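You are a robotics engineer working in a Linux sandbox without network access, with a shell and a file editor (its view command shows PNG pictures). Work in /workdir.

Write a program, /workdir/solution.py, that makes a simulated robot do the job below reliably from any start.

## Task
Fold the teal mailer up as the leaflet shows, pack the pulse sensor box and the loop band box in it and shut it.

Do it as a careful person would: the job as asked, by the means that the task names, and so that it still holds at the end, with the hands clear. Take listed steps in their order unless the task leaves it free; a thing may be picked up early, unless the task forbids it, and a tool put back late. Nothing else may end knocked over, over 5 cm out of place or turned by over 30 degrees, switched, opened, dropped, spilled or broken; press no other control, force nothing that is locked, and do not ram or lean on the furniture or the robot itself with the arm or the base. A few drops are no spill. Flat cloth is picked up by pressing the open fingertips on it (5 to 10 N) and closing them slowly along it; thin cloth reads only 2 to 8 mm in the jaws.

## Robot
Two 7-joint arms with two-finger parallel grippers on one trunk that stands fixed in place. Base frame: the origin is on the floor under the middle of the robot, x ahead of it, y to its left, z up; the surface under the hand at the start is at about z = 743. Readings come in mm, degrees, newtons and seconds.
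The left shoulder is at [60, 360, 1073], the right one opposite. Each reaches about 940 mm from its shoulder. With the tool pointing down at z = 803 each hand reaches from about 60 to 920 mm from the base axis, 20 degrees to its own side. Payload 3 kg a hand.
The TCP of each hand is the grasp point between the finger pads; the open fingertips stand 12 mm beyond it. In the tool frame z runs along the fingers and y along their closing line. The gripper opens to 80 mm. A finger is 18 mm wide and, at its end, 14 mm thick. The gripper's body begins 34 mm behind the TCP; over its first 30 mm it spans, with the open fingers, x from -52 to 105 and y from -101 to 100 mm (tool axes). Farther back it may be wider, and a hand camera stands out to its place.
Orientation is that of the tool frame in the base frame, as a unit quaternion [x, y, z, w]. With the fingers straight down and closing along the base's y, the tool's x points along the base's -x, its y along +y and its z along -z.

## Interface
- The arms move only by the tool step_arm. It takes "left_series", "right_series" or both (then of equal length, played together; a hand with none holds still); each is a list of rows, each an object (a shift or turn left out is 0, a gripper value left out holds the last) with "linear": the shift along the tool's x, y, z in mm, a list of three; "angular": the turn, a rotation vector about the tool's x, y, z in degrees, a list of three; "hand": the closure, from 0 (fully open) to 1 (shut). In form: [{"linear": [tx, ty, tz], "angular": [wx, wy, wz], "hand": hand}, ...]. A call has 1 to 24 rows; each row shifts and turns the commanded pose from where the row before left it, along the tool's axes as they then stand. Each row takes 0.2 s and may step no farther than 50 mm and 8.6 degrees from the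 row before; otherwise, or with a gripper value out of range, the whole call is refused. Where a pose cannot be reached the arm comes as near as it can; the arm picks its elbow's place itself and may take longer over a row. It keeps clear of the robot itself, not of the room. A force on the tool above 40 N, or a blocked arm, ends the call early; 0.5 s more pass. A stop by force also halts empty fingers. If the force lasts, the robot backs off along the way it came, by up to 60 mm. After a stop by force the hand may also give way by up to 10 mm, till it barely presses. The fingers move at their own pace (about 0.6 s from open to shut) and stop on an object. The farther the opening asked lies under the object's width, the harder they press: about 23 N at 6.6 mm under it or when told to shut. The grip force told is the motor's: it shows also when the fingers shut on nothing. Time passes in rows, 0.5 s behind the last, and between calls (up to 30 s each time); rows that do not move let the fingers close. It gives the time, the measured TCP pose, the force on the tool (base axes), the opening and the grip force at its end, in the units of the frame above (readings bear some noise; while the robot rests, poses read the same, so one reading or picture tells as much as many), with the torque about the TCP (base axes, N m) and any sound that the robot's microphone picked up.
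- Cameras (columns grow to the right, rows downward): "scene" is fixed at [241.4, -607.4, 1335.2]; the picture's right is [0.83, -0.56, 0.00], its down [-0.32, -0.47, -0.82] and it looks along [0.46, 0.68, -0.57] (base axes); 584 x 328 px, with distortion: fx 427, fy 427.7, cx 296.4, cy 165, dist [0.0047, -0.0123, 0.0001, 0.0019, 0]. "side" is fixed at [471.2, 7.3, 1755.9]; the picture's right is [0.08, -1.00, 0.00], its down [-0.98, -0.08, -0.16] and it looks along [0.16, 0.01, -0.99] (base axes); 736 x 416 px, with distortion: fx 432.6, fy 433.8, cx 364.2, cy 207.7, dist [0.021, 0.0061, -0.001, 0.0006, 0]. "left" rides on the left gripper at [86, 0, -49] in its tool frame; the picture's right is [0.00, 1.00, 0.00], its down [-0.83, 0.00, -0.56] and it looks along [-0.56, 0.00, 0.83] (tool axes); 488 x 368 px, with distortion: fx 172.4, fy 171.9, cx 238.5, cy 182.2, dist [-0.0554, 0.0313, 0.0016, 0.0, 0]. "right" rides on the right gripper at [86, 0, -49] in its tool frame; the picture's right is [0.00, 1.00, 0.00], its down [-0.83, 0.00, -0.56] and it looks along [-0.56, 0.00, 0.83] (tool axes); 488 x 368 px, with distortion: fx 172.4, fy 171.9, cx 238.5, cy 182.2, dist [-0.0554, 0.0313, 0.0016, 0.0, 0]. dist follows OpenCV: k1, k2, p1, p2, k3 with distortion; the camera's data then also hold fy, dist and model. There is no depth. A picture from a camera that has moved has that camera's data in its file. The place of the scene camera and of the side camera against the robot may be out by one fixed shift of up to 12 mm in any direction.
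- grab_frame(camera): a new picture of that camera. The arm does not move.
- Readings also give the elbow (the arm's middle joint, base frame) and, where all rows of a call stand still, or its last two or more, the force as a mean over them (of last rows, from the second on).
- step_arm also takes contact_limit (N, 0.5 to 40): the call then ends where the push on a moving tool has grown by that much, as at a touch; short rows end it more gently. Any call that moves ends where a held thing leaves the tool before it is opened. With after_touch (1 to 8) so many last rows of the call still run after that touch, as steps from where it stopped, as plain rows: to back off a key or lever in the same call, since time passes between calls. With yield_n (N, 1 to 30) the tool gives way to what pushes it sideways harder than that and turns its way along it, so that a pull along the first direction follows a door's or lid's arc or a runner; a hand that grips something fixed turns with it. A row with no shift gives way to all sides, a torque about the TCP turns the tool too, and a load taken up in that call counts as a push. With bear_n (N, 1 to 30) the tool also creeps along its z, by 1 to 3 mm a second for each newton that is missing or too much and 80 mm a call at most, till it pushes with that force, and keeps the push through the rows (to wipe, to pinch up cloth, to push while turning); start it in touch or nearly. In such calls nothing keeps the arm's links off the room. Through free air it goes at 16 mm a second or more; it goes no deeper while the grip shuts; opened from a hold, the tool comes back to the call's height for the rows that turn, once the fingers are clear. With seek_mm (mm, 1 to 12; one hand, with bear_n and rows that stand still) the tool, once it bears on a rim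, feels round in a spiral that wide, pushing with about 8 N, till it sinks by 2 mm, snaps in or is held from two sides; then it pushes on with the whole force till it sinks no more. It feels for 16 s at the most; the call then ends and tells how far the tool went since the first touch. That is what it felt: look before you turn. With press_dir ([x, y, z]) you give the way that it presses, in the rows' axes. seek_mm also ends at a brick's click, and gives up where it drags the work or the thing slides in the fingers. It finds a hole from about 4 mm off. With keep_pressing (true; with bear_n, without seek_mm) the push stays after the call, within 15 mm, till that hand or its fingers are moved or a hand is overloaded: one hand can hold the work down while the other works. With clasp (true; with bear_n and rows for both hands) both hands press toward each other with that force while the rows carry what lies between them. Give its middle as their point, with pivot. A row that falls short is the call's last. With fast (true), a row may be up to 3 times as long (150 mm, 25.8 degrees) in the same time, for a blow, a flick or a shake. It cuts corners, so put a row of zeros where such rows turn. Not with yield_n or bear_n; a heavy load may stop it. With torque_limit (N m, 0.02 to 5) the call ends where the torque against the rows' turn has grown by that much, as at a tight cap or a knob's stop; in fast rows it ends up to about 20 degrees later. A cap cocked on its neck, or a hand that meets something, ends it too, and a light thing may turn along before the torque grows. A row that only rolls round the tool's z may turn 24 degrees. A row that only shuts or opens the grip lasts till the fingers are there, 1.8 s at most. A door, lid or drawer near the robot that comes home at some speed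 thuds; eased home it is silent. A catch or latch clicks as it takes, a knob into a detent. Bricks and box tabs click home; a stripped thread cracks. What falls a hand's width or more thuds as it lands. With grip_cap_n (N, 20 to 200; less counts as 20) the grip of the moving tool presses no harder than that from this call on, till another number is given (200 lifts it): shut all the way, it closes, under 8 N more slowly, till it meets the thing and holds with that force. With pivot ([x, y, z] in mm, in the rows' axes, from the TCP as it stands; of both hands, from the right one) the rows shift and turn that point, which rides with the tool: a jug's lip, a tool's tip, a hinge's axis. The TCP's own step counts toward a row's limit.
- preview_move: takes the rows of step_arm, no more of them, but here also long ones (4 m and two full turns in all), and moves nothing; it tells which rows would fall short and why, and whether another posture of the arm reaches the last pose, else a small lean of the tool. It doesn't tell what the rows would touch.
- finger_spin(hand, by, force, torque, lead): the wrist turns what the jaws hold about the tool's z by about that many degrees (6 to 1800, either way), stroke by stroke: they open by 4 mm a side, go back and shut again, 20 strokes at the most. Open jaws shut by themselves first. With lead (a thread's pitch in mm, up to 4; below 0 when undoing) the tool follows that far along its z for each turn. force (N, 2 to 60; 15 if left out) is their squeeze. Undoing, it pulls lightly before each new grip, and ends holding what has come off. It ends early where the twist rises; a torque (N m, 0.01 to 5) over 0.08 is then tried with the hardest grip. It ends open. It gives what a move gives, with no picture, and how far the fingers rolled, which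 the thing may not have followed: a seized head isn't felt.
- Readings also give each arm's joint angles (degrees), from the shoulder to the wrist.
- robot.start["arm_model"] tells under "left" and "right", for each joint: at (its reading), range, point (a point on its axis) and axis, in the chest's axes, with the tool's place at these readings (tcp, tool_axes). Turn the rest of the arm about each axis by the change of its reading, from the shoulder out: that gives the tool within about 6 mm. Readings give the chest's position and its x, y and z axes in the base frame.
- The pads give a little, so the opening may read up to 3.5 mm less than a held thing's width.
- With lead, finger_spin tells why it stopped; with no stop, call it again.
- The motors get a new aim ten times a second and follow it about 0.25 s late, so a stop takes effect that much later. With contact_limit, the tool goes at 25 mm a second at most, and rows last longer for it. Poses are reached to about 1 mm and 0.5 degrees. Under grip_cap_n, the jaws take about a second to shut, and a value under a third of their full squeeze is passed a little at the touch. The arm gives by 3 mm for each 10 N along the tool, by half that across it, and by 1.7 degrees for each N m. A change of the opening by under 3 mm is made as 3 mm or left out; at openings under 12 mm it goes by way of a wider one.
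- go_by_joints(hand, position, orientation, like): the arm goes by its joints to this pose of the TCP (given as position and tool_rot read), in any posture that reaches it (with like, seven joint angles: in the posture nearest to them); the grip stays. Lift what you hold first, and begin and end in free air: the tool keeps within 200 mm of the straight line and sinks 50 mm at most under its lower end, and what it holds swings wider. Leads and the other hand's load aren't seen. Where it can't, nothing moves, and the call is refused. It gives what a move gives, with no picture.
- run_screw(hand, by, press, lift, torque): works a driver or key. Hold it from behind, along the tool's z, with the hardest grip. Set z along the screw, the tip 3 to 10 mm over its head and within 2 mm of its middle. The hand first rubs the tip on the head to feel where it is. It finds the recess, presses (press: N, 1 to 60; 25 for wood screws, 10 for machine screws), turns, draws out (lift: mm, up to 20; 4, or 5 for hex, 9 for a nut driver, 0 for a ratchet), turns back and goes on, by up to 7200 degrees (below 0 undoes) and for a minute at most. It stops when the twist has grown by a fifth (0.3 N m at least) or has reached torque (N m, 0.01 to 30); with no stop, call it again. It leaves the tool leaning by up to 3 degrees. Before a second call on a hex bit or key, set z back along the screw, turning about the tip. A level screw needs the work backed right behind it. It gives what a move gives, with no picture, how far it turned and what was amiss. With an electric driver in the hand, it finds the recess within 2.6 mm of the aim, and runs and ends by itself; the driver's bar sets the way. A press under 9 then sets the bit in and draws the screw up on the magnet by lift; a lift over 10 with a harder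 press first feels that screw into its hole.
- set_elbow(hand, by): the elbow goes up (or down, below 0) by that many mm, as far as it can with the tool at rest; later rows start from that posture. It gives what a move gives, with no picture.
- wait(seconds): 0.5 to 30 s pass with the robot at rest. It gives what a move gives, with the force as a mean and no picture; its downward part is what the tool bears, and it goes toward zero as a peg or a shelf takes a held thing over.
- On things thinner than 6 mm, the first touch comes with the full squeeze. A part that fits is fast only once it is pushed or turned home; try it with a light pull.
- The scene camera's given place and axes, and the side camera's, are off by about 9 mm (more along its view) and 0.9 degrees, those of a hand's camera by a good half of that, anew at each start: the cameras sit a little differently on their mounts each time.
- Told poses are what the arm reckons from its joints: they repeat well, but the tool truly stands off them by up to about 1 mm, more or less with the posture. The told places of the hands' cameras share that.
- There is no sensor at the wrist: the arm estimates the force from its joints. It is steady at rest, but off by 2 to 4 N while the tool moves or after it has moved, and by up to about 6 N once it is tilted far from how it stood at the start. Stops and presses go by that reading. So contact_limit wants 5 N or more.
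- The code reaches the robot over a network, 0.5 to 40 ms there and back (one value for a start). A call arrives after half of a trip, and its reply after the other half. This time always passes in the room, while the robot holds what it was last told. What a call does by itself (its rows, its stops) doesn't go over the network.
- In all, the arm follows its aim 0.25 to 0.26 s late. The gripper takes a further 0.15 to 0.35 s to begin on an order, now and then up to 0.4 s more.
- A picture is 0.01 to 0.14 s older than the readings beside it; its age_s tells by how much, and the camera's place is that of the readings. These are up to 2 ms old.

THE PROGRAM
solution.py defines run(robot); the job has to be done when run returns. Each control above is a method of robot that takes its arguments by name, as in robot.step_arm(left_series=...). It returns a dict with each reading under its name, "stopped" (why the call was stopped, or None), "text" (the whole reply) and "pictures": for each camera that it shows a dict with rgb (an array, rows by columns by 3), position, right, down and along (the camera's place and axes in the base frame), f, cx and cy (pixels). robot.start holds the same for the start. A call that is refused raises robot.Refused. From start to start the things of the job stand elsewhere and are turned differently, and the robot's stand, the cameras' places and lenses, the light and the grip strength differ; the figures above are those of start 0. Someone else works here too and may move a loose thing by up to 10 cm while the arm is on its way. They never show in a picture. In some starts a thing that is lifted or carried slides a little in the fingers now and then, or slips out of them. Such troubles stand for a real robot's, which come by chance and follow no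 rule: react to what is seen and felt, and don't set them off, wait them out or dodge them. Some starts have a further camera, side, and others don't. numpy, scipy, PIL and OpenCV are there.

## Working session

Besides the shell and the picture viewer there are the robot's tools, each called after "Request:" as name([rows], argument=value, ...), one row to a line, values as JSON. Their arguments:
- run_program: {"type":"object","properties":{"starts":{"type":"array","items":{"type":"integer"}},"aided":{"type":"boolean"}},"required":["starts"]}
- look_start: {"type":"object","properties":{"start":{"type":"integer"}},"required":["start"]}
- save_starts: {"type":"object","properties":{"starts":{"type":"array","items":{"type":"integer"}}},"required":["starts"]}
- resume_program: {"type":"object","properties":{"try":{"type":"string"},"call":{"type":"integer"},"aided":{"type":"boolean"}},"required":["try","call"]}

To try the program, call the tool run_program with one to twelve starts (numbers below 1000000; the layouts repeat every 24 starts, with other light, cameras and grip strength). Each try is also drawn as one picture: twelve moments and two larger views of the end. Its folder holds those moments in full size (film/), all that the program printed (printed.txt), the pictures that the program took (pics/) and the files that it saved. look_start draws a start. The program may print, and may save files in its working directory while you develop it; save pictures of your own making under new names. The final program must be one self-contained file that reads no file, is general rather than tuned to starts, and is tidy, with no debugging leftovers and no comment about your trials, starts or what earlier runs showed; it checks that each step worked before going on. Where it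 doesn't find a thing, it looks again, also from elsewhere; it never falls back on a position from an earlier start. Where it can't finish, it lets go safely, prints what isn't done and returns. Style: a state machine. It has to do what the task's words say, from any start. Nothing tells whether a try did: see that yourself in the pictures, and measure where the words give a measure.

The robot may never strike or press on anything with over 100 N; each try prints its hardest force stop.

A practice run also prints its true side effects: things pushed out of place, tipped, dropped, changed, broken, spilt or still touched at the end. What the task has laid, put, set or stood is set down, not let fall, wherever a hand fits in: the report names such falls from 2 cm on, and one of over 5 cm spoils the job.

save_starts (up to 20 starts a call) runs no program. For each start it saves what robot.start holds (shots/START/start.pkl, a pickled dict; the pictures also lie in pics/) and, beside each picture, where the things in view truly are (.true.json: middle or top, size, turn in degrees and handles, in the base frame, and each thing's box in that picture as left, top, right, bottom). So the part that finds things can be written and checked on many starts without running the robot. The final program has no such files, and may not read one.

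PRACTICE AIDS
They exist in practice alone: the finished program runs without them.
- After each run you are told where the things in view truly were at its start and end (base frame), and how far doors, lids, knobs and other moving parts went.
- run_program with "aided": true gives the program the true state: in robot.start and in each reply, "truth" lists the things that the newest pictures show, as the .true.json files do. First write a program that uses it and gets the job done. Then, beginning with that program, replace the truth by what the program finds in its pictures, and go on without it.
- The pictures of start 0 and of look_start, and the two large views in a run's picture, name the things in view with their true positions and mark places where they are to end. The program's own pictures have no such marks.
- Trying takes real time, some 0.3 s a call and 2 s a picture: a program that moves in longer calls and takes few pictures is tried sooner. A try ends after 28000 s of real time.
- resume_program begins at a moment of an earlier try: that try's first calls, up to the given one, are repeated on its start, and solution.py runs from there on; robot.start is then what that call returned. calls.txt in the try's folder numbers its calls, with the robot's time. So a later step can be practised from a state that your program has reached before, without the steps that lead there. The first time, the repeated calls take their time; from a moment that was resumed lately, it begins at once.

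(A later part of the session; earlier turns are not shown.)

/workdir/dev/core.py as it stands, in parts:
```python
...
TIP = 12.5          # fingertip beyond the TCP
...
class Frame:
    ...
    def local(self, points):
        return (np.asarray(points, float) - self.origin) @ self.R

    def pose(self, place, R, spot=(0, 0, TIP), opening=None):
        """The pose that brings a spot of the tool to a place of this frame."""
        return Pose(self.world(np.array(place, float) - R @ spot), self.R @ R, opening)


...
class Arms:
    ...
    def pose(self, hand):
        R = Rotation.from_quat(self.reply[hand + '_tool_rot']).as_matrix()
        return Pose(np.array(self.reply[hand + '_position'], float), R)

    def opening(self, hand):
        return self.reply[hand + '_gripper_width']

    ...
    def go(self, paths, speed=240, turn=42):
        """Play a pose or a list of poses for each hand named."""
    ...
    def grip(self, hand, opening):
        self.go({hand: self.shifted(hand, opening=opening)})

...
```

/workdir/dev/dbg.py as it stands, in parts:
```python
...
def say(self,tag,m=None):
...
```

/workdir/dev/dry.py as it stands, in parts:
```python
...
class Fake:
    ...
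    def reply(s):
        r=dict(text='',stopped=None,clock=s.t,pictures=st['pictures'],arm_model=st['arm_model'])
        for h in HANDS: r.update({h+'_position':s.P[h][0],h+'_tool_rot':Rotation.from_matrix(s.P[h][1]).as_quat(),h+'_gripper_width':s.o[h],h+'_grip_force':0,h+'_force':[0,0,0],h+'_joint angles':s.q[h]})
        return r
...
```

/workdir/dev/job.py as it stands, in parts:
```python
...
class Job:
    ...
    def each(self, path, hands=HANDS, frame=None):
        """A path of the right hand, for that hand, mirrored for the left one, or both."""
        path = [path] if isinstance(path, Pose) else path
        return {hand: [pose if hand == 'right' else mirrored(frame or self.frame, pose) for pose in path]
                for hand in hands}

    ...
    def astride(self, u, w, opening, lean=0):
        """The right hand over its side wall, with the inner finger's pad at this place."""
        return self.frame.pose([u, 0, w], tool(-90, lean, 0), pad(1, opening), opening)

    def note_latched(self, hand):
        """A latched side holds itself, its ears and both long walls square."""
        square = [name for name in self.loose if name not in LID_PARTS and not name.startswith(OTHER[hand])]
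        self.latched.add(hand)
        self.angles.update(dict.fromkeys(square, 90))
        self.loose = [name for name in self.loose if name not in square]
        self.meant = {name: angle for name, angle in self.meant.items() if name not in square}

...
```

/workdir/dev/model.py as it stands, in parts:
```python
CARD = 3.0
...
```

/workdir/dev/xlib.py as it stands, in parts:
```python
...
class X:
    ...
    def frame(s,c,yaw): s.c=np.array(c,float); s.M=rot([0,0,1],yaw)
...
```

```bash
cd /workdir && sed -n 345,850p dev/job.py
```

```text
    def raise_back(self):
        """Tip the blank over the table's edge to get a finger under its far end, and lift that."""
        def seesaw(w):
            v = -min(108, self.depth_of(self.frame.world([-35, 0, 0])) + 24)
            return self.frame.pose([-35, v, w], tool(-90), HEEL, 0)

        def scoop(angle, swing):
            """The lower finger swung out about the upper one, which the tuck flap rises against."""
            p, R, _ = self.behind_lid(angle)
            swung = R @ rot([1, 0, 0], swing)
            return Pose(p + (R - swung) @ pad(1, WIDE), swung, WIDE)

        self.look()
        if self.angles['back wall'] > 20:
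            return 'raise_front'
        if not self.lies_square(2):
            return 'arrange'
        self.meant = {'back wall': 29, 'lid': 0}
        self.stand_by()
        self.fly({'left': [seesaw(60), seesaw(8)], 'right': [scoop(30, 32), scoop(12, 32)]})
        self.go({'left': seesaw(-4.5)}, speed=4)
        self.say('tilted')
        self.go({'right': [scoop(12, swing) for swing in between(32, 0, 4)]}, turn=25)
        self.go({'left': seesaw(8)}, speed=10)
        self.rise(60, ['left'])
        self.hold_floor('left', 42, 0, 0)
        self.say('held')
        self.go({'right': self.behind_lid(30)}, speed=40)
        self.go({'right': [self.behind_lid(a) for a in between(30, 80, 5)]}, speed=50)
        self.say('up')
        self.go({'right': [self.behind_lid(a) for a in between(80, 28, 5)] + [self.behind_lid(28, 90)]}, speed=120)
        self.rise(170)
        return 'raise_back'

    def raise_front(self):
        """Take the overhanging front wall loosely between the fingers and turn it up."""
        def fork(angle, opening, r=49):
            return self.frame.pose([20, -WALL_V - r * cos(angle), 1.5 + r * sin(angle)],
                                   tool(0, min(60, 70 - angle), -90), (0, 0, 0), opening)

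        self.look()
        if self.angles['front wall'] > 35:
            return 'crease_front'
        if not self.lies_square(2.5):
            return 'arrange'
        self.meant = {'front wall': 46}
        self.hold_flap('left', 132, 60, 1.5)
        self.stand_by(['right'])
        self.fly({'right': [self.frame.pose([60, -150, 90], tool(0, 20, -90), opening=30), fork(0, 30, 90)]})
        self.go({'right': fork(0, 30)}, speed=60)
        self.go({'right': [fork(5, 22), fork(10, 13), fork(20, 13)]}, speed=30)
        self.go({'right': [fork(a, 13) for a in between(20, 105, 8)]}, speed=100)
        self.say('turned')
        self.go({'right': [fork(a, 24) for a in between(105, 55, 4)] + [fork(60, 24, 100)]}, speed=100)
        self.rise(60)
        return 'raise_front'

    def press_crease(self, push):
        """Over-bend a wall and hold it there, so that it springs back to upright."""
        self.go({'right': [push(142), push(149)]}, speed=12)
        self.go({'right': [push(155), push(161)]}, speed=1.3)
        self.arms.wait(SET_TIME)
        self.say('held')

    def crease_front(self):
        def push(angle):
            return self.frame.pose(place_on('front wall', {'front wall': angle}, (20, -WALL_V - 50, 0)),
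                                   tool(0), nail(-1, 0), 0)

        self.look()
        if self.angles['front wall'] > 83:
            return 'crease_back'
        self.meant = {'front wall': 91, **both({'front ear': -21})}
        self.hold_flap('left', 186, 72, 3)
        self.stand_by(['right'])
        self.fly({'right': [self.frame.pose([20, -118, w], tool(0), nail(-1, 0), 0) for w in (90, 30)]})
        self.go({'right': [push(a) for a in np.linspace(50, 135, 6)]}, speed=80)
        self.press_crease(push)
        self.go({'right': [push(a) for a in between(160, 80, 4)]}, speed=100)
        self.rise(110)
        return 'crease_front'

    def crease_back(self):
        def push(angle, r=50):
            u, aside, away = (np.interp(angle, (90, 112, 135), values) for values in
                              ((72, 66, 53), (55, 55, 0), (0, 20, 20)))
            return self.frame.pose(place_on('back wall', {'back wall': angle}, (u, WALL_V + r, 0)),
                                   rot([1, 0, 0], -away) @ tool(-90, aside, 0), (HALF_FINGER, -WIDE / 2 - FINGER, TIP))

        self.look()
        if self.angles['back wall'] > 83:
            return 'bend_ears'
        self.meant = {'back wall': 91, **both({'back ear': -21})}
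        self.hold_flap('left', 186, 72, 3)
        self.stand_by(['right'])
        start = self.angles['back wall'] - 7
        self.fly({'right': [self.behind_lid(start + 20, 110), self.behind_lid(start, 40), self.behind_lid(start)]})
        self.go({'right': [self.behind_lid(a) for a in between(start, 85, 7)]
                 + [push(a, 162) for a in np.linspace(95, 135, 6)]}, speed=100)
        self.go({'right': push(135)}, speed=50)
        self.say('slid')
        self.press_crease(push)
        self.go({'right': [push(135), self.frame.pose([0, 150, 70], tool(-90))]}, speed=80)
        self.go({'right': self.frame.pose([270, 150, 110], tool(-90))})
        self.rise(110)
        return 'crease_back'

    # Ears

    def ears_under(self, angle):
        """The hands on whose side an ear is not yet bent this far."""
        self.look()
        return [hand for hand in HANDS if min(self.angles[hand + ear] for ear in EARS) < angle]

    def bend_ears(self):
        """Sweep the ears of one side inward, one after the other."""
        def poke(end, u, v):
            return self.frame.pose([u, end * v, 42], tool(180, 68, 0), (HALF_FINGER, -end * FINGER, TIP), 0)

        worker = self.ears_under(22)[:1]
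        if not worker:
            return 'crease_ears'
        self.meant = {'front wall': 85, **{worker[0] + ear: 38 for ear in EARS}}
        helper = OTHER[worker[0]]
        self.stand_by([helper])
        self.hold_floor(helper, 5, 26, 1.5)
        for end in (-1, 1):
            self.fly(self.each([poke(end, 175, 102), poke(end, 129, 102)], worker))
            self.say('beside')
            arc = [poke(end, EAR_U + 38 * cos(a), WALL_V - 38 * sin(a)) for a in range(0, 81, 20)]
            self.go(self.each(arc, worker), speed=35)
            self.go(self.each(poke(end, 175, 22), worker), speed=100)
            self.say('free')
        self.go(self.each([self.frame.pose([5, v, w], tool(-90 - twist))
                           for v, w, twist in ((0, 8, 26), (0, 9, 0), (-20, 30, 0), (-35, 100, 0))], [helper]))
        self.rise(100)
        return 'bend_ears'

    def crease_ears(self):
        """Over-bend both ears of one side, then set the walls upright again."""
        def push(u, opening, w=36):
            return self.frame.pose([u, 0, w], tool(180, 69, 0), opening=opening)

        def nudge(end, u, v):
            return self.frame.pose([u, end * v, 36], tool(180 + end * 15, 69, end * 15), pad(end, WIDE), WIDE)

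        worker = self.ears_under(70)[:1]
        if not worker:
            return 'raise_sides'
        self.meant = {'front wall': 91, **{worker[0] + ear: 85 for ear in EARS}}
        self.hold_flap(OTHER[worker[0]], 186, 72, 1.5)
        self.fly(self.each([push(170, WIDE, 70), push(150, WIDE)], worker))
        self.go(self.each([push(128, WIDE), push(128, 60), push(120, 60), push(120, 44), push(95, 44)], worker), speed=40)
        self.go(self.each(push(68, 44), worker), speed=25)
        self.say('pushed')
        self.arms.wait(SET_TIME)
        self.go(self.each([push(68, 32), push(78, 32), push(78, 18), push(110, 18)], worker), speed=25)
        self.say('back')
        for end in (-1, 1):
            self.fly(self.each([nudge(end, 122, 68), nudge(end, 86, 68)], worker))
            self.go(self.each([nudge(end, 86, 55), nudge(end, 86, 64), nudge(end, 122, 64)], worker), speed=30)
        self.go(self.each(push(170, WIDE, 70), worker))
        self.rise(70)
        return 'crease_ears'

    # Side walls

    def overhang_sides(self):
        """Push the flat side flaps by their far edges, till their front part is over the table's edge."""
        def behind(frame, v, w):
            return self.each(frame.pose([205, v, w], tool(180, 42, 0), (-HALF_FINGER, -FINGER, TIP), 0), frame=frame)
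        goal = self.edge_frame(12, self.frame.origin[1])
        self.fly(behind(self.frame, 62, 60))
        self.fly(behind(self.frame, 62, 6))
        self.go(behind(self.frame, 60, 0.6), speed=6)
        self.go(behind(self.frame, 50, 0.6), speed=15)
        self.go(behind(goal, 50, 0.6), speed=30)
        self.go(behind(goal, 56, 6), speed=30)
        self.frame = goal
        self.rise(60)

    def raise_sides(self):
        """Squeeze the side flaps by their ends, carry the mailer back onto the table and bend them up."""
        def edge(angle, r, v=-35, up=0):
            return self.frame.pose([SIDE_U + r * cos(angle), v, r * sin(angle) - 6 + up], tool(-90, 12, 0), nail(1, 0), 0)

        self.look()
        if min(self.angles[hand + ' outer wall'] for hand in HANDS) > 10:
            return 'roll_sides'
        if self.depth_of(self.frame.origin) > 20:
            self.overhang_sides()
            return 'raise_sides'
        self.meant = both({'outer wall': 18, 'wall top': 19, 'inner wall': 5})
        self.stand_by()
        self.fly(self.each([edge(0, 140, up=70), edge(0, 140, up=18)]))
        self.go(self.each(edge(0, 139)), speed=8)
        self.go(self.each(edge(0, 125)), speed=10)
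        self.say('squeezed')
        self.go(self.each([edge(3, 125), edge(7, 124.5)]), speed=8)
        self.go(self.each(edge(9, 124, 45)), speed=40)
        self.say('carried')
        self.go(self.each([edge(a, r, 45) for a, r in ((15, 123), (30, 119), (50, 117), (72, 115))]), speed=30)
        self.say('raised')
        self.go(self.each([edge(a, 121, 45) for a in (60, 45, 30)] + [edge(30, 150, 45)]), speed=100)
        return 'raise_sides'

    def roll_sides(self):
        """Stand the outer walls up and roll the inner walls over the ears."""
        def upright(angle, out=0):
            r = END_U - SIDE_U
            return self.frame.pose([SIDE_U + 3 + r * cos(angle) + out, 0, r * sin(angle) - 14], tool(-90), nail(1, WIDE), WIDE)

        def over(angle):
            angles = {'right outer wall': 90, 'right wall top': angle / 2, 'right inner wall': angle / 2}
            return self.frame.pose(place_on('right inner wall', angles, (INNER_U + 46, 0, 0)),
                                   tool(-90, angle / 5, 0), nail(1, WIDE))

        self.look()
        if len(self.latched) == 2:
            return 'pack'
        self.meant = {f'{hand} {part}': 90 for hand in HANDS if hand not in self.latched for part in SIDE_PARTS}
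        self.stand_by()
        for hand in HANDS:
            if hand not in self.latched and self.angles[hand + ' wall top'] + self.angles[hand + ' inner wall'] > 65:
                self.roll_again(hand)
                return 'roll_sides'
        self.fly(self.each([upright(45, 50), upright(22, 15)]))
        self.go(self.each([upright(a) for a in np.linspace(25, 90, 5)]), speed=70)
        self.say('=upright')
        self.go(self.each([over(25), over(50), over(75), self.astride(56, 64, 70, 22)]), speed=30)
        self.say('level')
        self.go(self.each(self.astride(56, 64, 70, 40), ['left']))
        for hand in ('right', 'left'):
            self.latch(hand)
        return 'roll_sides'

    def roll_again(self, hand):
        """Take a rolled side flap that has sprung back over its bend, stand it up and latch it."""
        def over_bend(angle, gap=0, opening=56):
            u, _, w = place_on('right outer wall', {'right outer wall': angle}, (TOP_U + 2 + gap, 0, 43))
            return self.astride(u, w, opening, 22 + 0.6 * (90 - angle))

        helper, start = OTHER[hand], self.angles[hand + ' outer wall']
        if helper in self.latched:
            self.hold_side(helper)
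        self.fly(self.each([over_bend(start, 60, WIDE), over_bend(start, 25, WIDE)], [hand]))
        self.go(self.each([over_bend(start, 0, WIDE)] + [over_bend(a) for a in np.linspace(start, 90, 5)], [hand]), speed=25)
        self.say('stood')
        self.latch(hand)
        self.arms.grip(helper, 40)
        self.rise(100)

    def astride(self, u, w, opening, lean=0):
        """The right hand over its side wall, with the inner finger's pad at this place."""
        return self.frame.pose([u, 0, w], tool(-90, lean, 0), pad(1, opening), opening)

    def note_latched(self, hand):
        """A latched side holds itself, its ears and both long walls square."""
        square = [name for name in self.loose if name not in LID_PARTS and not name.startswith(OTHER[hand])]
        self.latched.add(hand)
        self.angles.update(dict.fromkeys(square, 90))
        self.loose = [name for name in self.loose if name not in square]
        self.meant = {name: angle for name, angle in self.meant.items() if name not in square}

    def pinch_wall(self, hand):
        """Pinch a side wall shut. While its tabs jam on the floor, rock the hand so that it lifts the inner wall."""
        self.arms.grip(hand, 0)
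        self.arms.wait(1)
        self.say('pinch')
        for _ in range(6):
            gap = self.arms.opening(hand)
            if gap < 3 * CARD + 1:
                break
            for lean, opening in ((0, gap - 1), (-8, gap - 1), (-8, 0), (0, 0)):
                self.go(self.each(self.frame.pose([95, 0, 23], tool(-90, lean, 0), opening=opening), [hand]), turn=10)
            self.say('rocked')

    def latch(self, hand):
        """Pinch an inner wall upright and press the wall down with the palm, till its tabs click into their slots."""
        def move(speed, *poses):
            self.go(self.each([self.astride(*pose) for pose in poses], [hand]), speed, turn=15)
        clicks = self.arms.clicks
        move(12, (58, 55, 46, 10), (63, 36, 38, 3), (72, 22, 28), (77, 21, 23), (83, 22, 17), (90, 23, 10), (95, 23, 0))
        for depth in (9, 7, 6):
            self.pinch_wall(hand)
            self.arms.grip(hand, 7)
            move(8, (91.5, depth, 7))
            self.say(f"pressed {self.arms.reply[hand + '_force'][2]}")
            move(25, (91.5, 20, 7))
            if self.arms.clicks > clicks:
                self.note_latched(hand)
                break
        self.arms.grip(hand, 40)
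        move(8, (75, 7, 40))
        self.say('seated')
        if self.arms.clicks > clicks:
            self.note_latched(hand)
        self.go(self.each([self.astride(75, 30, 40), self.frame.pose([95, -25, 100], tool(-90))], [hand]))
        self.stand_by([hand])

    # Packing and shutting

    def pack(self):
        """Lay the boxes side by side in the mailer."""
        self.look()
        for hand, side in SIDE.items():
            if any(self.lies_inside(name, side * 85, 13) for name in BOXES):
                self.clear_wall(hand)
                return 'pack'
        waiting = [name for name in BOXES if not self.lies_inside(name)]
        if not waiting:
            return 'fold_wings'
        name = waiting[0]
        box = self.find_box(name)
        hand = self.hand_for(box)
        side, u = SIDE[hand], BERTHS[name]
        if reach_to(hand, box.frame.origin) > 770 or abs(self.frame.local(box.frame.origin)[0]) < 240:
            self.shift_box(hand, name, self.frame.world([side * 310, 10, 0]))
            return 'pack'

        def carry(u, v, bottom):
            return self.frame.pose([u, v, bottom + box.size[2] - 10], tool(-90))

        self.pick_box(hand, name)
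        try:
            for path, speed in (([carry(side * 250, -12, 18)], 200),
                                ([carry(side * 225, -12, 77), carry(u, -12, 77), carry(u, -5, 72)], 200),
                                ([carry(u, -3, max(CARD + 1, 29.5 - box.size[2]))], 60)):
                if not self.holds(hand):
                    raise Trouble(f'the {name} is not in the hand')
                self.say(f'carry {(self.robot.T[name]["centre"] - self.arms.pose(hand).p) @ self.arms.pose(hand).R // 1} {self.robot.T[name]["tilt"]}' if self.robot.T else 'carry')
                self.fly({hand: path}, speed)
        except Trouble:
            if self.holds(hand):
                self.rise(77 + box.size[2], [hand])
                self.fly({hand: [carry(side * 280, 10, bottom) for bottom in (77, 1)]}, 100)
            raise
        self.say('down')
        self.fly({hand: self.arms.shifted(hand, opening=box.size[1] + 8)})
        self.go({hand: carry(u, -15, 77)})
        return 'pack'

    def clear_wall(self, hand):
        """Slide a box in the mailer away from a side wall, where a wing of the lid has to go."""
        def over(u, v, w):
            return self.frame.pose([u, v, w], tool(-90), opening=0)
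        self.stand_by([hand])
        self.fly(self.each([over(68, -12, 90), over(68, -8, 62)], [hand]), speed=100)
        self.arms.feel_down(hand, 44)
        self.say('on box')
        self.go({hand: self.arms.shifted(hand, self.frame.R @ [-SIDE[hand] * 26, 4, 0])}, speed=25)
        self.rise(90, [hand])

    def fold_wings(self):
        """Sweep a wing of the lid forward and pinch it against the lid, so that it stays square."""
        def sweep(angle, r=43):
            place = place_on('right lid wing', {**self.angles, 'right lid wing': angle}, (WING_U + r, 170, 0))
            return self.frame.pose(place, tool(180, 80, 0), nail(-1, 40), 40)

        def pinch(u, gap, opening):
            return self.frame.pose(place_on('lid', self.angles, (u, 170, -gap)), tool(180, 80, 0), pad(1, opening), opening)

        self.look()
        worker = [hand for hand in HANDS if self.angles[hand + ' lid wing'] < 89][:1]
        if not worker:
            return 'shut_lid'
        self.meant = {worker[0] + ' lid wing': 101}
        helper = OTHER[worker[0]]
        self.hold_side(helper)
        self.fly(self.each([sweep(-8, 90), sweep(-12)], worker))
        self.go(self.each([sweep(a) for a in between(0, 90, 6)] + [pinch(57, 9, 40)], worker), speed=30)
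        self.say('in')
        self.go(self.each([pinch(57, 4, 25), pinch(57, 0, 9)], worker), speed=5)
        self.say('pinched')
        self.arms.wait(SET_TIME)
        self.go(self.each([pinch(57, 5, 40), pinch(57, 8, WIDE)], worker), speed=20)
        self.go(self.each(pinch(170, 8, WIDE), worker))
        self.arms.grip(helper, 40)
        self.rise(100)
        return 'fold_wings'

    def open_lid(self, tilt, tuck):
        """Bend a lid that has sprung half open back to upright, with a finger under its tuck flap."""
        def under(tilt, u=58, gap=14):
            place = place_on('tuck flap', {'back wall': 90, 'lid': tilt, 'tuck flap': tuck}, (u, TUCK_V + 32, gap))
            return self.frame.pose(place, tool(180, 80, 0), opening=0)

        self.meant = {'lid': 0, 'tuck flap': 0.7 * tuck}
        self.fly({'right': [under(tilt, 150, 24), under(tilt, 58, 24)]}, speed=120)
        self.go({'right': [under(a) for a in np.linspace(tilt, -36, 9)]}, speed=60)
        self.say('opened')
        self.arms.wait(5)
        self.go({'right': [under(a) for a in between(-36, 20, 6)] + [under(20, 170)]}, speed=80)
        self.rise(110)

    def bend_tuck(self, tilt, tuck):
        """Take a tuck flap that leans backward loosely between the fingers and bend it forward."""
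        def fork(angle, reach, opening):
            place = place_on('tuck flap', {**self.angles, 'tuck flap': angle}, (0, TUCK_V + reach, CARD / 2))
            return self.frame.pose(place, tool(0, tilt + angle, -90), opening=opening)

        self.meant = {'tuck flap': 20}
        self.fly({'right': [fork(tuck, 80, 40), fork(tuck, 18, 40), fork(tuck, 18, 13)]}, speed=120)
        self.go({'right': [fork(a, 18, 13) for a in between(tuck, 62, 6)]}, turn=25)
        self.say('bent')
        self.go({'right': [fork(40, 18, 13), fork(20, 18, 40), fork(20, 80, 40)]}, speed=60, turn=25)
        self.rise(110)

    def shut_lid(self):
        """Bend the tuck flap, lead it in behind the front wall and press the lid home."""
        def hold(w):
            return self.frame.pose([94, 0, w], tool(180, 65, 0), HEEL, 64)

        def folded(tilt, tuck=0):
            return {**self.angles, 'lid': tilt + 90 - self.angles['back wall'], 'tuck flap': tuck}

        def on_tuck(tilt, tuck, reach, opening, shift=(0, 0, 0)):
            place = place_on('tuck flap', folded(tilt, tuck), (-10, TUCK_V + reach, 0)) + shift
            return self.frame.pose(place, tool(0, max(0, tilt - 43), -90), pad(1, opening), opening)

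        def on_edge(more_tilt, bend, press):
            return on_tuck(tilt + more_tilt, max(tuck, bend), END_V - TUCK_V, 64, (0, 6, -press))

        def on_lid(tilt):
            return self.frame.pose(place_on('lid', folded(tilt), (-10, TUCK_V - 35, 0)), tool(0), pad(-1, 60), 60)

        def press_home():
            self.go({'right': [on_lid(a) for a in (73, 80, 86, 95)]}, speed=15, turn=15)
            self.say('down')
            self.arms.wait(5)
            self.rise(150)

        self.look()
        tilt, tuck = self.angles['lid'] + self.angles['back wall'] - 90, self.angles['tuck flap']
        if tilt > 86 and tuck > 75:
            return 'done'
        self.meant = {'lid': 91, 'tuck flap': 88}
        self.fly(self.each([hold(85), hold(69)], ['left']))
        self.go(self.each(hold(60), ['left']), speed=8)
        self.stand_by(['right'])
        if tilt > 72 and tuck > 75:
            self.fly({'right': on_lid(45)}, speed=120)
            press_home()
            return 'shut_lid'
        if tilt > 25:
            self.open_lid(tilt, tuck)
            return 'shut_lid'
        self.rise(270, ['right'])
        if tuck < -4:
            self.bend_tuck(tilt, tuck)
            return 'shut_lid'
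        self.fly({'right': on_edge(0, 0, -20)})
        self.go({'right': on_edge(0, 0, 3)}, speed=15)
        self.go({'right': [on_edge(8, 4, 4), on_edge(3, 35, 7)]}, speed=12)
        self.say('edge')
        self.go({'right': [on_edge(2, 55, 3), on_edge(2, 72, 1), on_edge(3, 88, 1),
                           on_tuck(tilt + 5, 106, 48, 64)]}, speed=15)
        self.arms.grip('right', 46)
        self.say('corner')
        self.go({'right': [on_tuck(a, 109, reach, 46) for a, reach in
                           ((18, 41), (33, 37), (43, 36), (54, 36), (63, 36), (70, 36))]}, speed=30)
        self.say('in')
        press_home()
        return 'shut_lid'


# For each state, how often it may be entered and what it is for.
STATES = {
    'survey': (2, 'finding the mailer'),
    'clear_space': (10, 'making room'),
    'arrange': (16, 'laying the blank square'),
    'raise_back': (6, 'raising the back wall'),
    'raise_front': (5, 'raising the front wall'),
    'crease_front': (4, 'standing the front wall up'),
    'crease_back': (4, 'standing the back wall up'),
    'bend_ears': (8, 'bending the ears'),
    'crease_ears': (7, 'folding the ears in'),
    'raise_sides': (8, 'raising the sides'),
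    'roll_sides': (6, 'rolling the sides in'),
    'pack': (14, 'packing the boxes'),
    'fold_wings': (7, "folding the lid's wings"),
    'shut_lid': (9, 'shutting the lid'),
}


def run(robot):
    job, state, visits = Job(robot), 'survey', Counter()
    while state != 'done':
        visits[state] += 1
        if visits[state] > STATES[state][0]:
            names = list(STATES)
            job.retreat()
            print('Not done:', '; '.join(STATES[name][1] for name in names[names.index(state):]))
            return
        try:
            state = getattr(job, state)()
        except (Trouble, robot.Refused) as trouble:
            print(f'Trouble with {STATES[state][1]}: {trouble}')
            job.retreat()
    print('The mailer is folded, packed and shut.')
```

```bash
cd /workdir && cat dev/mk dev/sumlog; ls runs | tail -20; grep -n "roll_sides" -A14 runs/077_start165/log.txt | cut -c1-260 | head -90
```

```text
#!/usr/bin/env python3
"""mk [exp.py] [RUN STATE] [stop=STATE] [truth=0]: build solution.py with the dev harness"""
import sys,pickle,base64
a=sys.argv[1:]; opt=dict(x.split('=') for x in a if '=' in x); a=[x for x in a if '=' not in x]
exp=[x for x in a if x.endswith('.py')]; a=[x for x in a if x not in exp]
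R=lambda f:open('/workdir/dev/'+f).read()
src=R('core.py')+R('model.py')+R('eyes.py')+R('job.py')
if a!=['final']:
    mem=None
    if a:
        raw=open(f'/workdir/runs/{a[0]}/mem_{a[1]}.pkl','rb').read(); mem=base64.b64encode(raw); print('resume',a[0],'call',pickle.loads(raw)['calls'])
    src+=f'\nMEM={mem!r}\nOPT={opt!r}\n'+R('dbg.py')+''.join(map(R,exp))
if a==['final']: src=''.join(l for l in src.splitlines(True) if not l.strip().startswith('self.say(')).rstrip()+'\n'
compile(src,'s','exec'); open('/workdir/solution.py','w').write(src)
#!/usr/bin/env python3
"""compact summary of the newest run (or the one named)"""
import sys,glob,re,itertools,numpy as np
n=sys.argv[1] if sys.argv[1:] else sorted(glob.glob('/workdir/runs/*'))[-1].split('/')[-1][:3]
N=dict(survey=1,raise_back=2,raise_front=2,crease_front=2,crease_back=2,bend_ears=3,crease_ears=3,raise_sides=3,roll_sides=2,pack=3,fold_wings=3,shut_lid=2)
for d in sorted(glob.glob(f'/workdir/runs/{n}_*')):
    L=open(d+'/log.txt').read().split('\n'); S=[l.split()[2] for l in L if ' == ' in l]
    E=np.array([[float(x) for x in m.groups()] for l in L if (m:=re.search(r'see (\S+) .*err (\S+) (\S+) y(\S+)',l))]); A=[float(m[1]) for l in L if (m:=re.search(r'see (\S+) ',l))]
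    print('#',d.split('/')[-1],*[f'{s}x{k}' for s,g in itertools.groupby(S) if (k:=len(list(g)))!=N.get(s)],f'| agree>={min(A or [0])}',f'err {E[:,1:3].mean(0).round(1)} max {abs(E[:,1:]).max(0)}' if len(E) else '')
    for l in [l for l in L if re.search(r'Trouble|TROUBLE|CRASH|Error|Not done|is folded|^  in |! \d+ (?!heard: click|stopped in row .*left the tool)',l)][:9]: print('  ',l[:170])
074_start126
075_start126
076_start130
076_start131
076_start132
076_start133
076_start134
076_start135
076_start136
076_start137
076_start138
076_start139
076_start140
076_start141
077_start141
077_start145
077_start150
077_start164
077_start165
077_start189
73:227 == roll_sides t=555 | moved 1,2,0 y-0 t0 | F89 B86 lf86 lb84 lo18 lt19 li4 rf85 rb83 ro18 rt19 ri4
74-230 =upright rlag -0.6,-1.3,-0.3 | F88 B85 lf88 lb86 lo70 lt32 li9 rf88 rb86 ro71 rt32 ri9
75-231 level | lf90 lb90 lo90 lt80 li13 rf90 rb90 ro90 rt80 ri13
76-  ! 233 stopped in row 22 (right hand): the held thing left the tool; the commanded pose is now the measured one
77-236 pinch rgrip 9.2/44N | moved -0,3,0 y-0 t0 | lb88 lo79 lt91 li10 rt72 ri108
78-  ! 238 heard: click, click | stopped in row 9 (right hand): the force on the tool passed its limit at 40 N (the readings are from after the stop); the commanded pose is now the measured one
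79-238 =TROUBLE rgrip 9.4/19N | moved -0,4,0 y-0 t0 | F88 B87 lf88 lb88 lo78 lt91 li10 rf90 rb90 ro90 rt82 ri99
80:  in roll_sides:self.latch(hand) > latch:move(8, (91.5, depth, 7)) [  7.  36.  18. 118.  71.  28. -42.] [ 42.  39. -16. 115.  21.  29.   8.]
81-Trouble with rolling the sides in: a move ended early: stopped in row 9 (right hand): the force on the tool passed its limit at 40 N (the readings are from after the stop); the commanded pose is now the measured one
82:241 == roll_sides t=586 | moved 3,3,0 y-0 t0 | F88 B88 lf86? lb84? lo49 lt53 li4 rf90 rb90 ro90 rt82 ri98
83-247 see 0.68 at [594.9 -15.1 734. ] -86.8 err -0.9 -1.0 y0.2 lt9/53 li51/4 rf81/90 rb82/90 rt68/82 ri87/98 : lo51 lt9 li51 ro89 rt68 ri87
84-250 stood | 
85-253 pinch rgrip 9.2/44N | 
86-255 pressed 21.2 rlag -0.6,1.9,10.0 rgrip 9.4/18N | 
87-258 pinch rgrip 9.2/44N | moved 1,-1,0 y-0 t1 | lo47?
88-260 pressed 23.6 rlag -0.1,1.0,11.8 rgrip 9.4/18N | 
89-263 pinch rlag 0.9,0.4,-0.1 rgrip 9.2/44N | moved 1,-1,0 y-0 t1 | 
90-265 pressed 27.1 rlag -0.1,1.3,12.9 rgrip 9.4/18N | 
91-268 seated rlag -1.8,1.7,10.8 | rt90 ri90
92:272 == roll_sides t=640 | F88 B88 lf86 lb84 lo47 lt52 li4 rf90 rb90 ro90 rt89 ri91
93-277 see 0.68 at [594.  -15.2 734. ] -87.2 err -0.9 -1.0 y-0.2 lt-3/52 li62/4 rf81/90 rb83/90 rt66/89 : lo51 lt-3 li62 ro89 rt66 ri89
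94-280 stood rlag 0.6,-0.7,0.8 | 
95-283 pinch rlag 0.7,-0.3,-0.1 rgrip 9.4/39N | 
96-285 pressed 18.0 rlag -0.2,1.2,9.3 rgrip 9.4/18N | moved -0,2,0 y0 t0 | 
97-288 pinch rgrip 9.2/44N | moved -0,0,1 y0 t1 | 
98-290 pressed 21.4 rlag 0.3,0.6,10.8 rgrip 9.4/18N | 
99-293 pinch rgrip 9.2/44N | moved 1,-0,1 y0 t1 | 
100-295 pressed 26.3 rlag -0.1,0.8,12.0 rgrip 9.4/18N | 
101-298 seated rlag -0.7,0.7,10.8 | 
102:303 == roll_sides t=693 | F88 B88 lf86 lb85 lo47 lt52 li4 rf90 rb90 ro90 rt88 ri91
103-308 see 0.69 at [594.  -14.7 734. ] -87.4 err -1.3 -1.0 y-0.4 lt-5/52 li62/4 rf81/90 rb83/90 rt55/88 : lo51 lt-5 li62 ro90 rt55 ri95
104-311 stood rlag 1.5,0.6,-0.6 | moved 1,1,0 y0 t0 | 
105-314 pinch rgrip 9.4/39N | moved 1,1,0 y-1 t0 | 
106-316 pressed 19.9 rlag 0.5,1.5,9.1 rgrip 9.4/18N | moved 0,2,0 y-1 t0 | 
107-319 pinch rlag 1.4,0.7,-1.2 rgrip 9.2/45N | moved 1,1,0 y-1 t0 | 
108-321 pressed 24.8 rlag 1.0,0.8,11.0 rgrip 9.4/19N | moved 1,1,0 y-1 t0 | 
109-324 pinch rlag 1.3,-0.6,-0.9 rgrip 9.2/44N | moved 1,-0,0 y-1 t1 | 
110-326 pressed 27.1 rlag 0.5,0.7,12.1 rgrip 9.4/18N | moved 1,1,0 y-1 t0 | 
111-329 seated rlag -0.4,0.8,10.8 | moved 1,-0,0 y-1 t0 | 
112:333 == roll_sides t=743 | moved 1,-0,0 y-1 t0 | F88 B88 lf86 lb85 lo47 lt52 li4 rf90 rb90 ro90 rt88 ri91
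113-338 see 0.69 at [593.5 -15.4 734. ] -87.9 err -0.7 -0.5 y0.1 lt-4/52 li61/4 rf81/90 rb84/90 rt45/88 : lo50 lt-4 li61 ro91 rt45 ri92
114-341 stood | 
115-344 pinch rgrip 9.4/39N | 
116-346 pressed 15.6 llag 0.5,-0.9,-0.2 rlag -1.1,1.8,8.9 rgrip 9.4/18N | moved -1,2,0 y-0 t0 | 
117-349 pinch rlag -1.0,0.4,-0.4 rgrip 9.2/44N | moved -0,1,1 y-0 t1 | 
118-351 pressed 21.3 llag 0.5,-1.0,-0.1 rlag -1.3,1.1,11.0 rgrip 9.4/18N | moved -1,1,0 y-0 t0 | 
119-354 pinch rlag -0.8,0.8,0.4 rgrip 9.2/44N | moved -0,1,1 y-0 t1 | 
120-356 pressed 24.9 llag 0.5,-1.0,-0.1 rlag -1.3,1.4,11.9 rgrip 9.4/18N | moved -1,2,0 y-0 t0 | 
121-359 seated rlag -2.8,1.3,11.1 | moved -1,1,0 y-0 t0 | rt90
122:363 == roll_sides t=793 | moved -1,1,0 y-0 t0 | F88 B88 lf86 lb85 lo46 lt52 li4 rf90 rb90 ro90 rt89 ri91
123-368 see 0.67 at [593.7 -13.9 734. ] -87.9 err -0.1 -0.3 y0.1 lt-2/52 li60/4 rf81/90 rb84/90 rt45/89 : lo50 lt-2 li60 ro91 rt45 ri92
124-372 stood rlag 0.3,-0.2,-1.0 | 
125-375 pinch rgrip 9.4/39N | moved 1,1,1 y-0 t0 | lo44
126-377 pressed 21.8 rlag 0.0,1.3,9.2 rgrip 9.4/18N | moved 0,1,0 y-0 t0 | lo46
127-380 pinch rlag 0.8,0.2,-1.1 rgrip 9.2/44N | moved 1,0,0 y-0 t1 | 
128-382 pressed 26.0 rlag 0.2,1.1,10.9 rgrip 9.4/18N | moved 1,1,0 y-0 t0 | 
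129-385 pinch rlag 0.4,-0.3,-1.2 rgrip 9.2/43N | moved 1,-1,0 y-0 t1 | 
130-387 pressed 27.7 rlag -0.1,1.3,12.0 rgrip 9.4/18N | moved 0,1,0 y-0 t0 | 
131-390 seated rlag -0.7,1.3,11.1 | 
132-Not done: rolling the sides in; packing the boxes; folding the lid's wings; shutting the lid
```

```bash
cd /workdir && cat dev/dbg.py; grep -h "pressed [-0-9]" runs/07[4-7]*/log.txt | cut -c1-220 | head -50
```

```text
import sys, pickle, base64, builtins, traceback, re
np.set_printoptions(suppress=True,linewidth=200)
_log=open('log.txt','w')
def print(*a): builtins.print(*a,file=_log,flush=True)
TRACE=[]
class Spy:
    def __init__(s,r): s.r=r; s.start=r.start; s.Refused=r.Refused; s.calls=0; s.T={}; s.seen={}; s.pics=[]; s.note(r.start)
    def note(s,r):
        if 'left_position' in r:
            s.last=r
            for h in HANDS:
                TRACE.append((s.calls,s.__dict__.get('state'),h,r[h+'_joint angles'],r[h+'_elbow'],r[h+'_position']))
        s.clock=s.calls+1; N={t['name'].replace('teal mailer ',''):t for t in r.get('truth') or []}
        if 'teal mailer' in N and not N['teal mailer']['tilt']:
            m=N['teal mailer']; f=Frame(*m['centre'],m['yaw']); L=dict(N)
            def put(n,a):
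                if n not in N: N[n]={'now':a}
            for h in HANDS:
                for c,p,g in ((' front ear','front wall',-1),(' back ear','back wall',1),(' lid wing','lid',1)):
                    if h+c in L and (p!='lid' or 'back wall' in N):
                        a=np.array(L[h+c]['axis'])@f.R*-SIDE[h]; put(p,np.degrees(np.arctan2(g*a[2],a[1]))%360-(N['back wall']['now'] if p=='lid' else 0) if abs(a[2])>.1 or a[1]<0 else 0)
                if h+' wall top' in L: q=f.local(L[h+' wall top']['pivot']); put(h+' outer wall',np.degrees(np.arctan2(q[2],abs(q[0])-SIDE_U)))
        for n in (*BOXES,'teal mailer'):
            if n in N and n in s.T:
                a,b=np.array(s.T[n]['centre']),np.array(N[n]['centre']); near=min(np.linalg.norm(np.array(s.last[h+'_position'])-c) for h in HANDS for c in (a,b))
                if np.linalg.norm(a-b)>(12 if n=='teal mailer' else 8) and near>25: print('  ~',s.calls,n,a,'->',b,'hand',round(near),'last seen',s.seen[n])
        for n,t in N.items(): s.T[n]=t; s.seen[n]=s.clock
    def __getattr__(s,n):
        def f(**k):
            r=getattr(s.r,n)(**k)
            s.calls+=1
            if n!='preview_move': s.note(r)
            if n=='grab_frame': s.pics.append((s.calls,k['camera'],r['pictures'][k['camera']],{n:{**t,'age':s.clock-(s.seen[n] or 0)} for n,t in s.T.items()},s.state,{a:b for a,b in s.last.items() if a.endswith(('_position','_tool_rot','_width'))}))
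            if n in('step_arm','wait'):
                ex=[l for l in r['text'].split('\n') if not l.startswith(('left_','right_','clock','chest','stops so')) and 'joints allow' not in l and l.strip()]
                if ex: print('  !',s.calls,' | '.join(ex)[:200])
            return r
        return f
AB={'front wall':'F','back wall':'B','lid':'L','tuck flap':'T'}
for a in HANDS:
    for b,c in (('front ear','f'),('back ear','b'),('outer wall','o'),('wall top','t'),('inner wall','i'),('lid wing','w')): AB[a+' '+b]=a[0]+c
LAG={}; ANG={}
def say(self,tag,m=None):
    if m is not None:
        T=self.robot.T; o=f'{self.robot.calls} {tag} at {m.frame.origin.round(1)} {m.frame.yaw:.1f} '
        if 'teal mailer' in T:
            t=T['teal mailer']; d=-m.frame.local(t['centre']); o+=f"err {d[0]:.1f} {d[1]:.1f} y{wrap(m.frame.yaw-t['yaw']):.1f} "+' '.join(f"{AB[n]}{m.angles[n]:.0f}/{T[n]['now']:.0f}" for n in AB if n in T and self.robot.clock-(self.robot.seen[n] or 0)<4 and abs(m.angles[n]-T[n]['now'])>4)
        return print(o,':',*(f'{AB[n]}{m.angles[n]:.0f}' for n in AB if abs(m.angles[n]-self.angles[n])>3.5 or n in self.meant))
    T=self.robot.T; A=self.arms; out=[f'{self.robot.calls} {tag}']
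    for h in HANDS:
        g=A.lag(h)@(self.frame or self.room).R
        if abs(g).max()>.7 and abs(g-LAG.get(h,0)).max()>.8: out.append(h[0]+'lag '+','.join(f'{x:.1f}' for x in g)); LAG[h]=g
        if abs(g).max()<=.7: LAG[h]=0
        if A.reply[h+'_grip_force']>1.5 and A.opening(h)>.2: out.append(f"{h[0]}grip {A.opening(h)}/{A.reply[h+'_grip_force']:.0f}N")
    if 'teal mailer' in T:
        m=T['teal mailer']; d=(self.frame or self.room).local(m['centre']); dy=wrap(m['yaw']-(self.frame or self.room).yaw)
        if abs(d[:2]).max()>1.2 or abs(dy)>.9 or m['tilt']: out.append(f"| moved {d[0]:.0f},{d[1]:.0f},{d[2]-2:.0f} y{dy:.0f} t{m['tilt']}")
        out.append('| '+' '.join(f"{AB[n]}{T[n]['now']:.0f}"+('' if self.robot.seen[n]==self.robot.clock else '?') for n in AB if n in T and abs(T[n]['now']-(0 if tag[0]=='=' else ANG.get(n,0)))>1.5))
        ANG.update({n:T[n]['now'] for n in AB if n in T and abs(T[n]['now']-ANG.get(n,0))>1.5})
    print(*out)
Job.say=say
real_run=run
class Stop(BaseException): pass
def run(robot):
    global Job
    spy=Spy(robot); count={}; skip=('robot','arms','go','fly','views','seen_at'); Real=Job
    class Job(Real):
        def __init__(s,r):
            Real.__init__(s,r); s.first=None
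            if MEM:
                m=pickle.loads(base64.b64decode(MEM)); spy.calls=m['calls']
                vars(s).update(m['job']); s.first=OPT.get('state',m['state']); s.room=Frame(*s.room); s.frame=s.frame and Frame(*s.frame); s.boxes={n:Box(Frame(*b[0]),*b[1:]) for n,b in s.boxes.items()}
                s.arms.aim={h:Pose(*p) for h,p in m['aim'].items()}; s.arms.table=s.room.origin[2]
                spy.T={**m['T'],**spy.T}; spy.seen={**{n:None for n in m['T']},**spy.seen}
    def wrapped(state):
        def f(job):
            if job.first: n,job.first=job.first,None; return n
            count[state]=count.get(state,0)+1; spy.state=state; F=lambda v:v and (*v.origin,v.yaw)
            J={**{k:v for k,v in vars(job).items() if k not in skip},'room':F(job.room),'frame':F(job.frame),'boxes':{n:(F(b[0]),*b[1:]) for n,b in job.boxes.items()}}
            pickle.dump(dict(state=state,calls=spy.calls,T=spy.T,aim={h:tuple(p) for h,p in job.arms.aim.items()},job=J),open(f'mem_{state}{count[state] if count[state]>1 else ""}.pkl','wb'))
            job.say(f"== {state} t={job.arms.reply['clock']:.0f}")
            if state==OPT.get('stop'): raise Stop
            try: return getattr(Real,state)(job)
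            except Trouble: job.say('=TROUBLE'); print('  in',' > '.join(f'{t.name}:{t.line[:60]}' for t in traceback.extract_tb(sys.exc_info()[2])[1:3] if t.name not in('go','fly')),*[np.round(job.arms.reply[h+'_joint angles']) for h in HANDS]); raise
        return f
    for n in STATES: setattr(Job,n,wrapped(n))
    try: real_run(spy)
    except Stop: pass
    except Exception: print('CRASH',traceback.format_exc()[-900:])
    pickle.dump(spy.pics,open('pics.pkl','wb')); pickle.dump(TRACE,open('trace.pkl','wb'))
254 pressed 33.2 rlag -0.7,0.3,13.2 rgrip 20.2/18N | moved 5,1,-0 y0 t0 | rt84 ri81
259 pressed 34.8 rlag -0.2,1.4,13.4 rgrip 15.7/15N | moved 3,1,-0 y0 t0 | rt74 ri98
281 pressed 33.0 llag 0.7,0.7,12.5 lgrip 19.4/19N | moved -5,1,-0 y-0 t0 | lt81 li85
286 pressed 28.8 llag 0.6,0.4,11.5 lgrip 9.4/10N | lt90
263 pressed 20.8 rlag -1.0,0.7,9.4 rgrip 9.4/6N | moved -2,1,-0 y-0 t0 | B88 rt81 ri99
279 pressed 20.6 llag 1.4,0.9,9.6 lgrip 9.4/7N | moved 1,2,-0 y1 t0 | lt81 li100
245 pressed 25.1 rlag -0.5,0.5,10.1 rgrip 9.4/9N | B88 rt82 ri98
257 pressed 19.6 llag 0.8,1.0,10.4 lgrip 9.4/10N | moved 1,3,1 y-0 t0 | lt81 li99
247 pressed 23.3 rlag -1.2,1.5,9.8 rgrip 9.3/17N | rt81 ri99
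260 pressed 21.5 llag 1.6,1.0,9.7 lgrip 9.3/17N | moved 3,3,1 y1 t0 | F89 lt82 li99
257 pressed 22.5 llag -0.7,-1.0,0.4 rlag -1.2,1.4,10.3 rgrip 9.4/13N | moved -2,-0,0 y0 t0 | rt82 ri98
269 pressed 21.6 llag 1.1,1.0,10.1 lgrip 9.4/12N | moved 1,2,0 y0 t0 | lt82 li98
230 pressed 25.0 rlag -0.8,0.3,9.1 rgrip 9.6/13N | B88 rt82 ri99
243 pressed 27.1 llag 0.8,0.9,9.3 lgrip 9.6/12N | moved -0,4,-1 y0 t0 | lt81 li100
263 pressed 22.5 rlag 0.0,2.1,9.7 rgrip 9.5/8N | rt86 ri95
275 pressed 23.6 llag 1.5,1.4,9.5 lgrip 9.5/8N | moved 1,2,0 y-0 t0 | F89 lt86 li94
242 pressed 26.1 rlag -0.5,0.4,10.0 rgrip 9.5/12N | moved -0,1,-0 y-0 t0 | B88 li11 rt81 ri99
254 pressed 23.8 llag 1.2,2.1,10.3 lgrip 9.5/12N | moved 2,2,-0 y-0 t0 | F89 lt81 li100
249 pressed 24.9 rlag -1.2,0.6,9.1 rgrip 9.4/16N | B88 rt82 ri99
261 pressed 23.1 llag 0.8,1.2,9.0 lgrip 9.4/16N | moved 1,3,-1 y0 t0 | F89 lt81 li99
260 pressed 23.8 rlag 0.3,1.5,9.2 rgrip 9.5/9N | B88 li12 rt87 ri93
272 pressed 21.4 llag 1.3,0.8,9.7 lgrip 9.5/12N | moved 2,2,-0 y-1 t0 | F89 lt81 li99
257 pressed 25.9 rlag -0.5,1.4,9.9 rgrip 9.6/11N | rt84 ri96
269 pressed 25.4 llag 1.0,0.6,9.8 lgrip 9.6/13N | moved 2,1,0 y0 t0 | B89 lt82 li98
270 pressed 27.0 rlag -0.8,0.7,9.8 rgrip 9.5/11N | moved -1,1,-0 y-0 t0 | rt81 ri99
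283 pressed 18.9 llag 0.9,1.1,9.3 lgrip 9.5/10N | moved 1,3,-0 y-0 t0 | lt81 li99
262 pressed 20.0 rlag -1.2,1.6,10.1 rgrip 9.5/15N | moved -2,2,0 y0 t0 | rt82 ri99
274 pressed 19.2 llag 1.4,1.4,10.5 lgrip 9.5/15N | moved 1,3,0 y0 t0 | B89 lt81 li100
244 pressed 18.8 llag 0.3,-0.4,0.8 rlag -0.9,0.2,9.7 rgrip 9.5/11N | B88 rt81 ri100
256 pressed 20.3 llag 1.4,1.6,9.8 lgrip 9.5/11N | moved 2,1,0 y-0 t0 | F89 lt81 li100
264 pressed 20.8 llag 0.3,0.2,0.8 rlag -0.7,0.4,9.1 rgrip 9.6/13N | moved -1,1,-1 y0 t0 | F87 B87 rt80 ri100
276 pressed 20.0 llag 1.0,2.0,9.4 lgrip 9.6/13N | moved -0,3,-1 y0 t0 | F89 B89 lt81 li100
247 pressed 27.8 rlag -0.4,1.0,9.4 rgrip 9.5/13N | moved 0,2,-1 y-0 t0 | F88 B88 rt82 ri98
261 pressed 15.8 llag 1.1,1.1,8.4 lgrip 9.5/12N | moved 0,2,-1 y-0 t0 | lt82 li98
262 pressed 21.2 rlag -0.4,0.3,9.7 rgrip 9.6/8N | moved -2,-0,1 y-0 t0 | B88 rt83 ri98
273 pressed 20.3 llag 1.2,2.3,9.7 lgrip 9.6/8N | moved 1,1,1 y1 t0 | lt82 li98
255 pressed 21.2 rlag -0.6,1.9,10.0 rgrip 9.4/18N | 
260 pressed 23.6 rlag -0.1,1.0,11.8 rgrip 9.4/18N | 
265 pressed 27.1 rlag -0.1,1.3,12.9 rgrip 9.4/18N | 
285 pressed 18.0 rlag -0.2,1.2,9.3 rgrip 9.4/18N | moved -0,2,0 y0 t0 | 
290 pressed 21.4 rlag 0.3,0.6,10.8 rgrip 9.4/18N | 
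295 pressed 26.3 rlag -0.1,0.8,12.0 rgrip 9.4/18N | 
316 pressed 19.9 rlag 0.5,1.5,9.1 rgrip 9.4/18N | moved 0,2,0 y-1 t0 | 
321 pressed 24.8 rlag 1.0,0.8,11.0 rgrip 9.4/19N | moved 1,1,0 y-1 t0 | 
326 pressed 27.1 rlag 0.5,0.7,12.1 rgrip 9.4/18N | moved 1,1,0 y-1 t0 | 
346 pressed 15.6 llag 0.5,-0.9,-0.2 rlag -1.1,1.8,8.9 rgrip 9.4/18N | moved -1,2,0 y-0 t0 | 
351 pressed 21.3 llag 0.5,-1.0,-0.1 rlag -1.3,1.1,11.0 rgrip 9.4/18N | moved -1,1,0 y-0 t0 | 
356 pressed 24.9 llag 0.5,-1.0,-0.1 rlag -1.3,1.4,11.9 rgrip 9.4/18N | moved -1,2,0 y-0 t0 | 
377 pressed 21.8 rlag 0.0,1.3,9.2 rgrip 9.4/18N | moved 0,1,0 y-0 t0 | lo46
382 pressed 26.0 rlag 0.2,1.1,10.9 rgrip 9.4/18N | moved 1,1,0 y-0 t0 | 
```

```bash
cd /workdir && cp -r dev bak/dev_077 && dev/rep job.py <<'E'
        def move(speed, *poses):
            self.go(self.each([self.astride(*pose) for pose in poses], [hand]), speed, turn=15)
        clicks = self.arms.clicks
        move(12, (58, 55, 46, 10), (63, 36, 38, 3), (72, 22, 28), (77, 21, 23), (83, 22, 17), (90, 23, 10), (95, 23, 0))
        for depth in (9, 7, 6):
            self.pinch_wall(hand)
            self.arms.grip(hand, 7)
            move(8, (91.5, depth, 7))
            self.say(f"pressed {self.arms.reply[hand + '_force'][2]}")
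            move(25, (91.5, 20, 7))
            if self.arms.clicks > clicks:
                self.note_latched(hand)
                break
        self.arms.grip(hand, 40)
        move(8, (75, 7, 40))
        self.say('seated')
        if self.arms.clicks > clicks:
            self.note_latched(hand)
        self.go(
=====
        def move(speed, *poses):
            self.go(self.each([self.astride(*pose) for pose in poses], [hand]), speed, turn=15)

        def press(*pose):
            """The snap of the tabs may jolt the hand to a stop, which does no harm."""
            with suppress(Trouble):
                move(8, pose)

        clicks, home = self.arms.clicks, []
        try:
            move(12, (58, 55, 46, 10), (63, 36, 38, 3), (72, 22, 28), (77, 21, 23), (83, 22, 17), (90, 23, 10), (95, 23, 0))
            for depth in (9, 7, 6):
                self.pinch_wall(hand)
                self.arms.grip(hand, 7)
                press(91.5, depth, 7)
                home.append(self.wall_is_home(hand))
                self.say(f"pressed {self.arms.reply[hand + '_force'][2]} {home}")
                move(25, (91.5, 20, 7))
                if self.arms.clicks > clicks:
                    break
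            self.arms.grip(hand, 40)
            press(75, 7, 40)
            self.say('seated')
        finally:
            if self.arms.clicks > clicks or sum(home) == 3:
                self.note_latched(hand)
        self.go(
#####
    def pinch_wall(self, hand):
=====
    def wall_is_home(self, hand):
        """Whether the side wall under a palm is as thin and as low as a latched one."""
        return self.arms.opening(hand) < 3 * CARD + 1 and self.frame.local(self.arms.pose(hand).p)[2] - TIP < 19.5

    def pinch_wall(self, hand):
E
dev/mk 077_start165 roll_sides stop=fold_wings
```

```text
resume 077_start165 call 227
```

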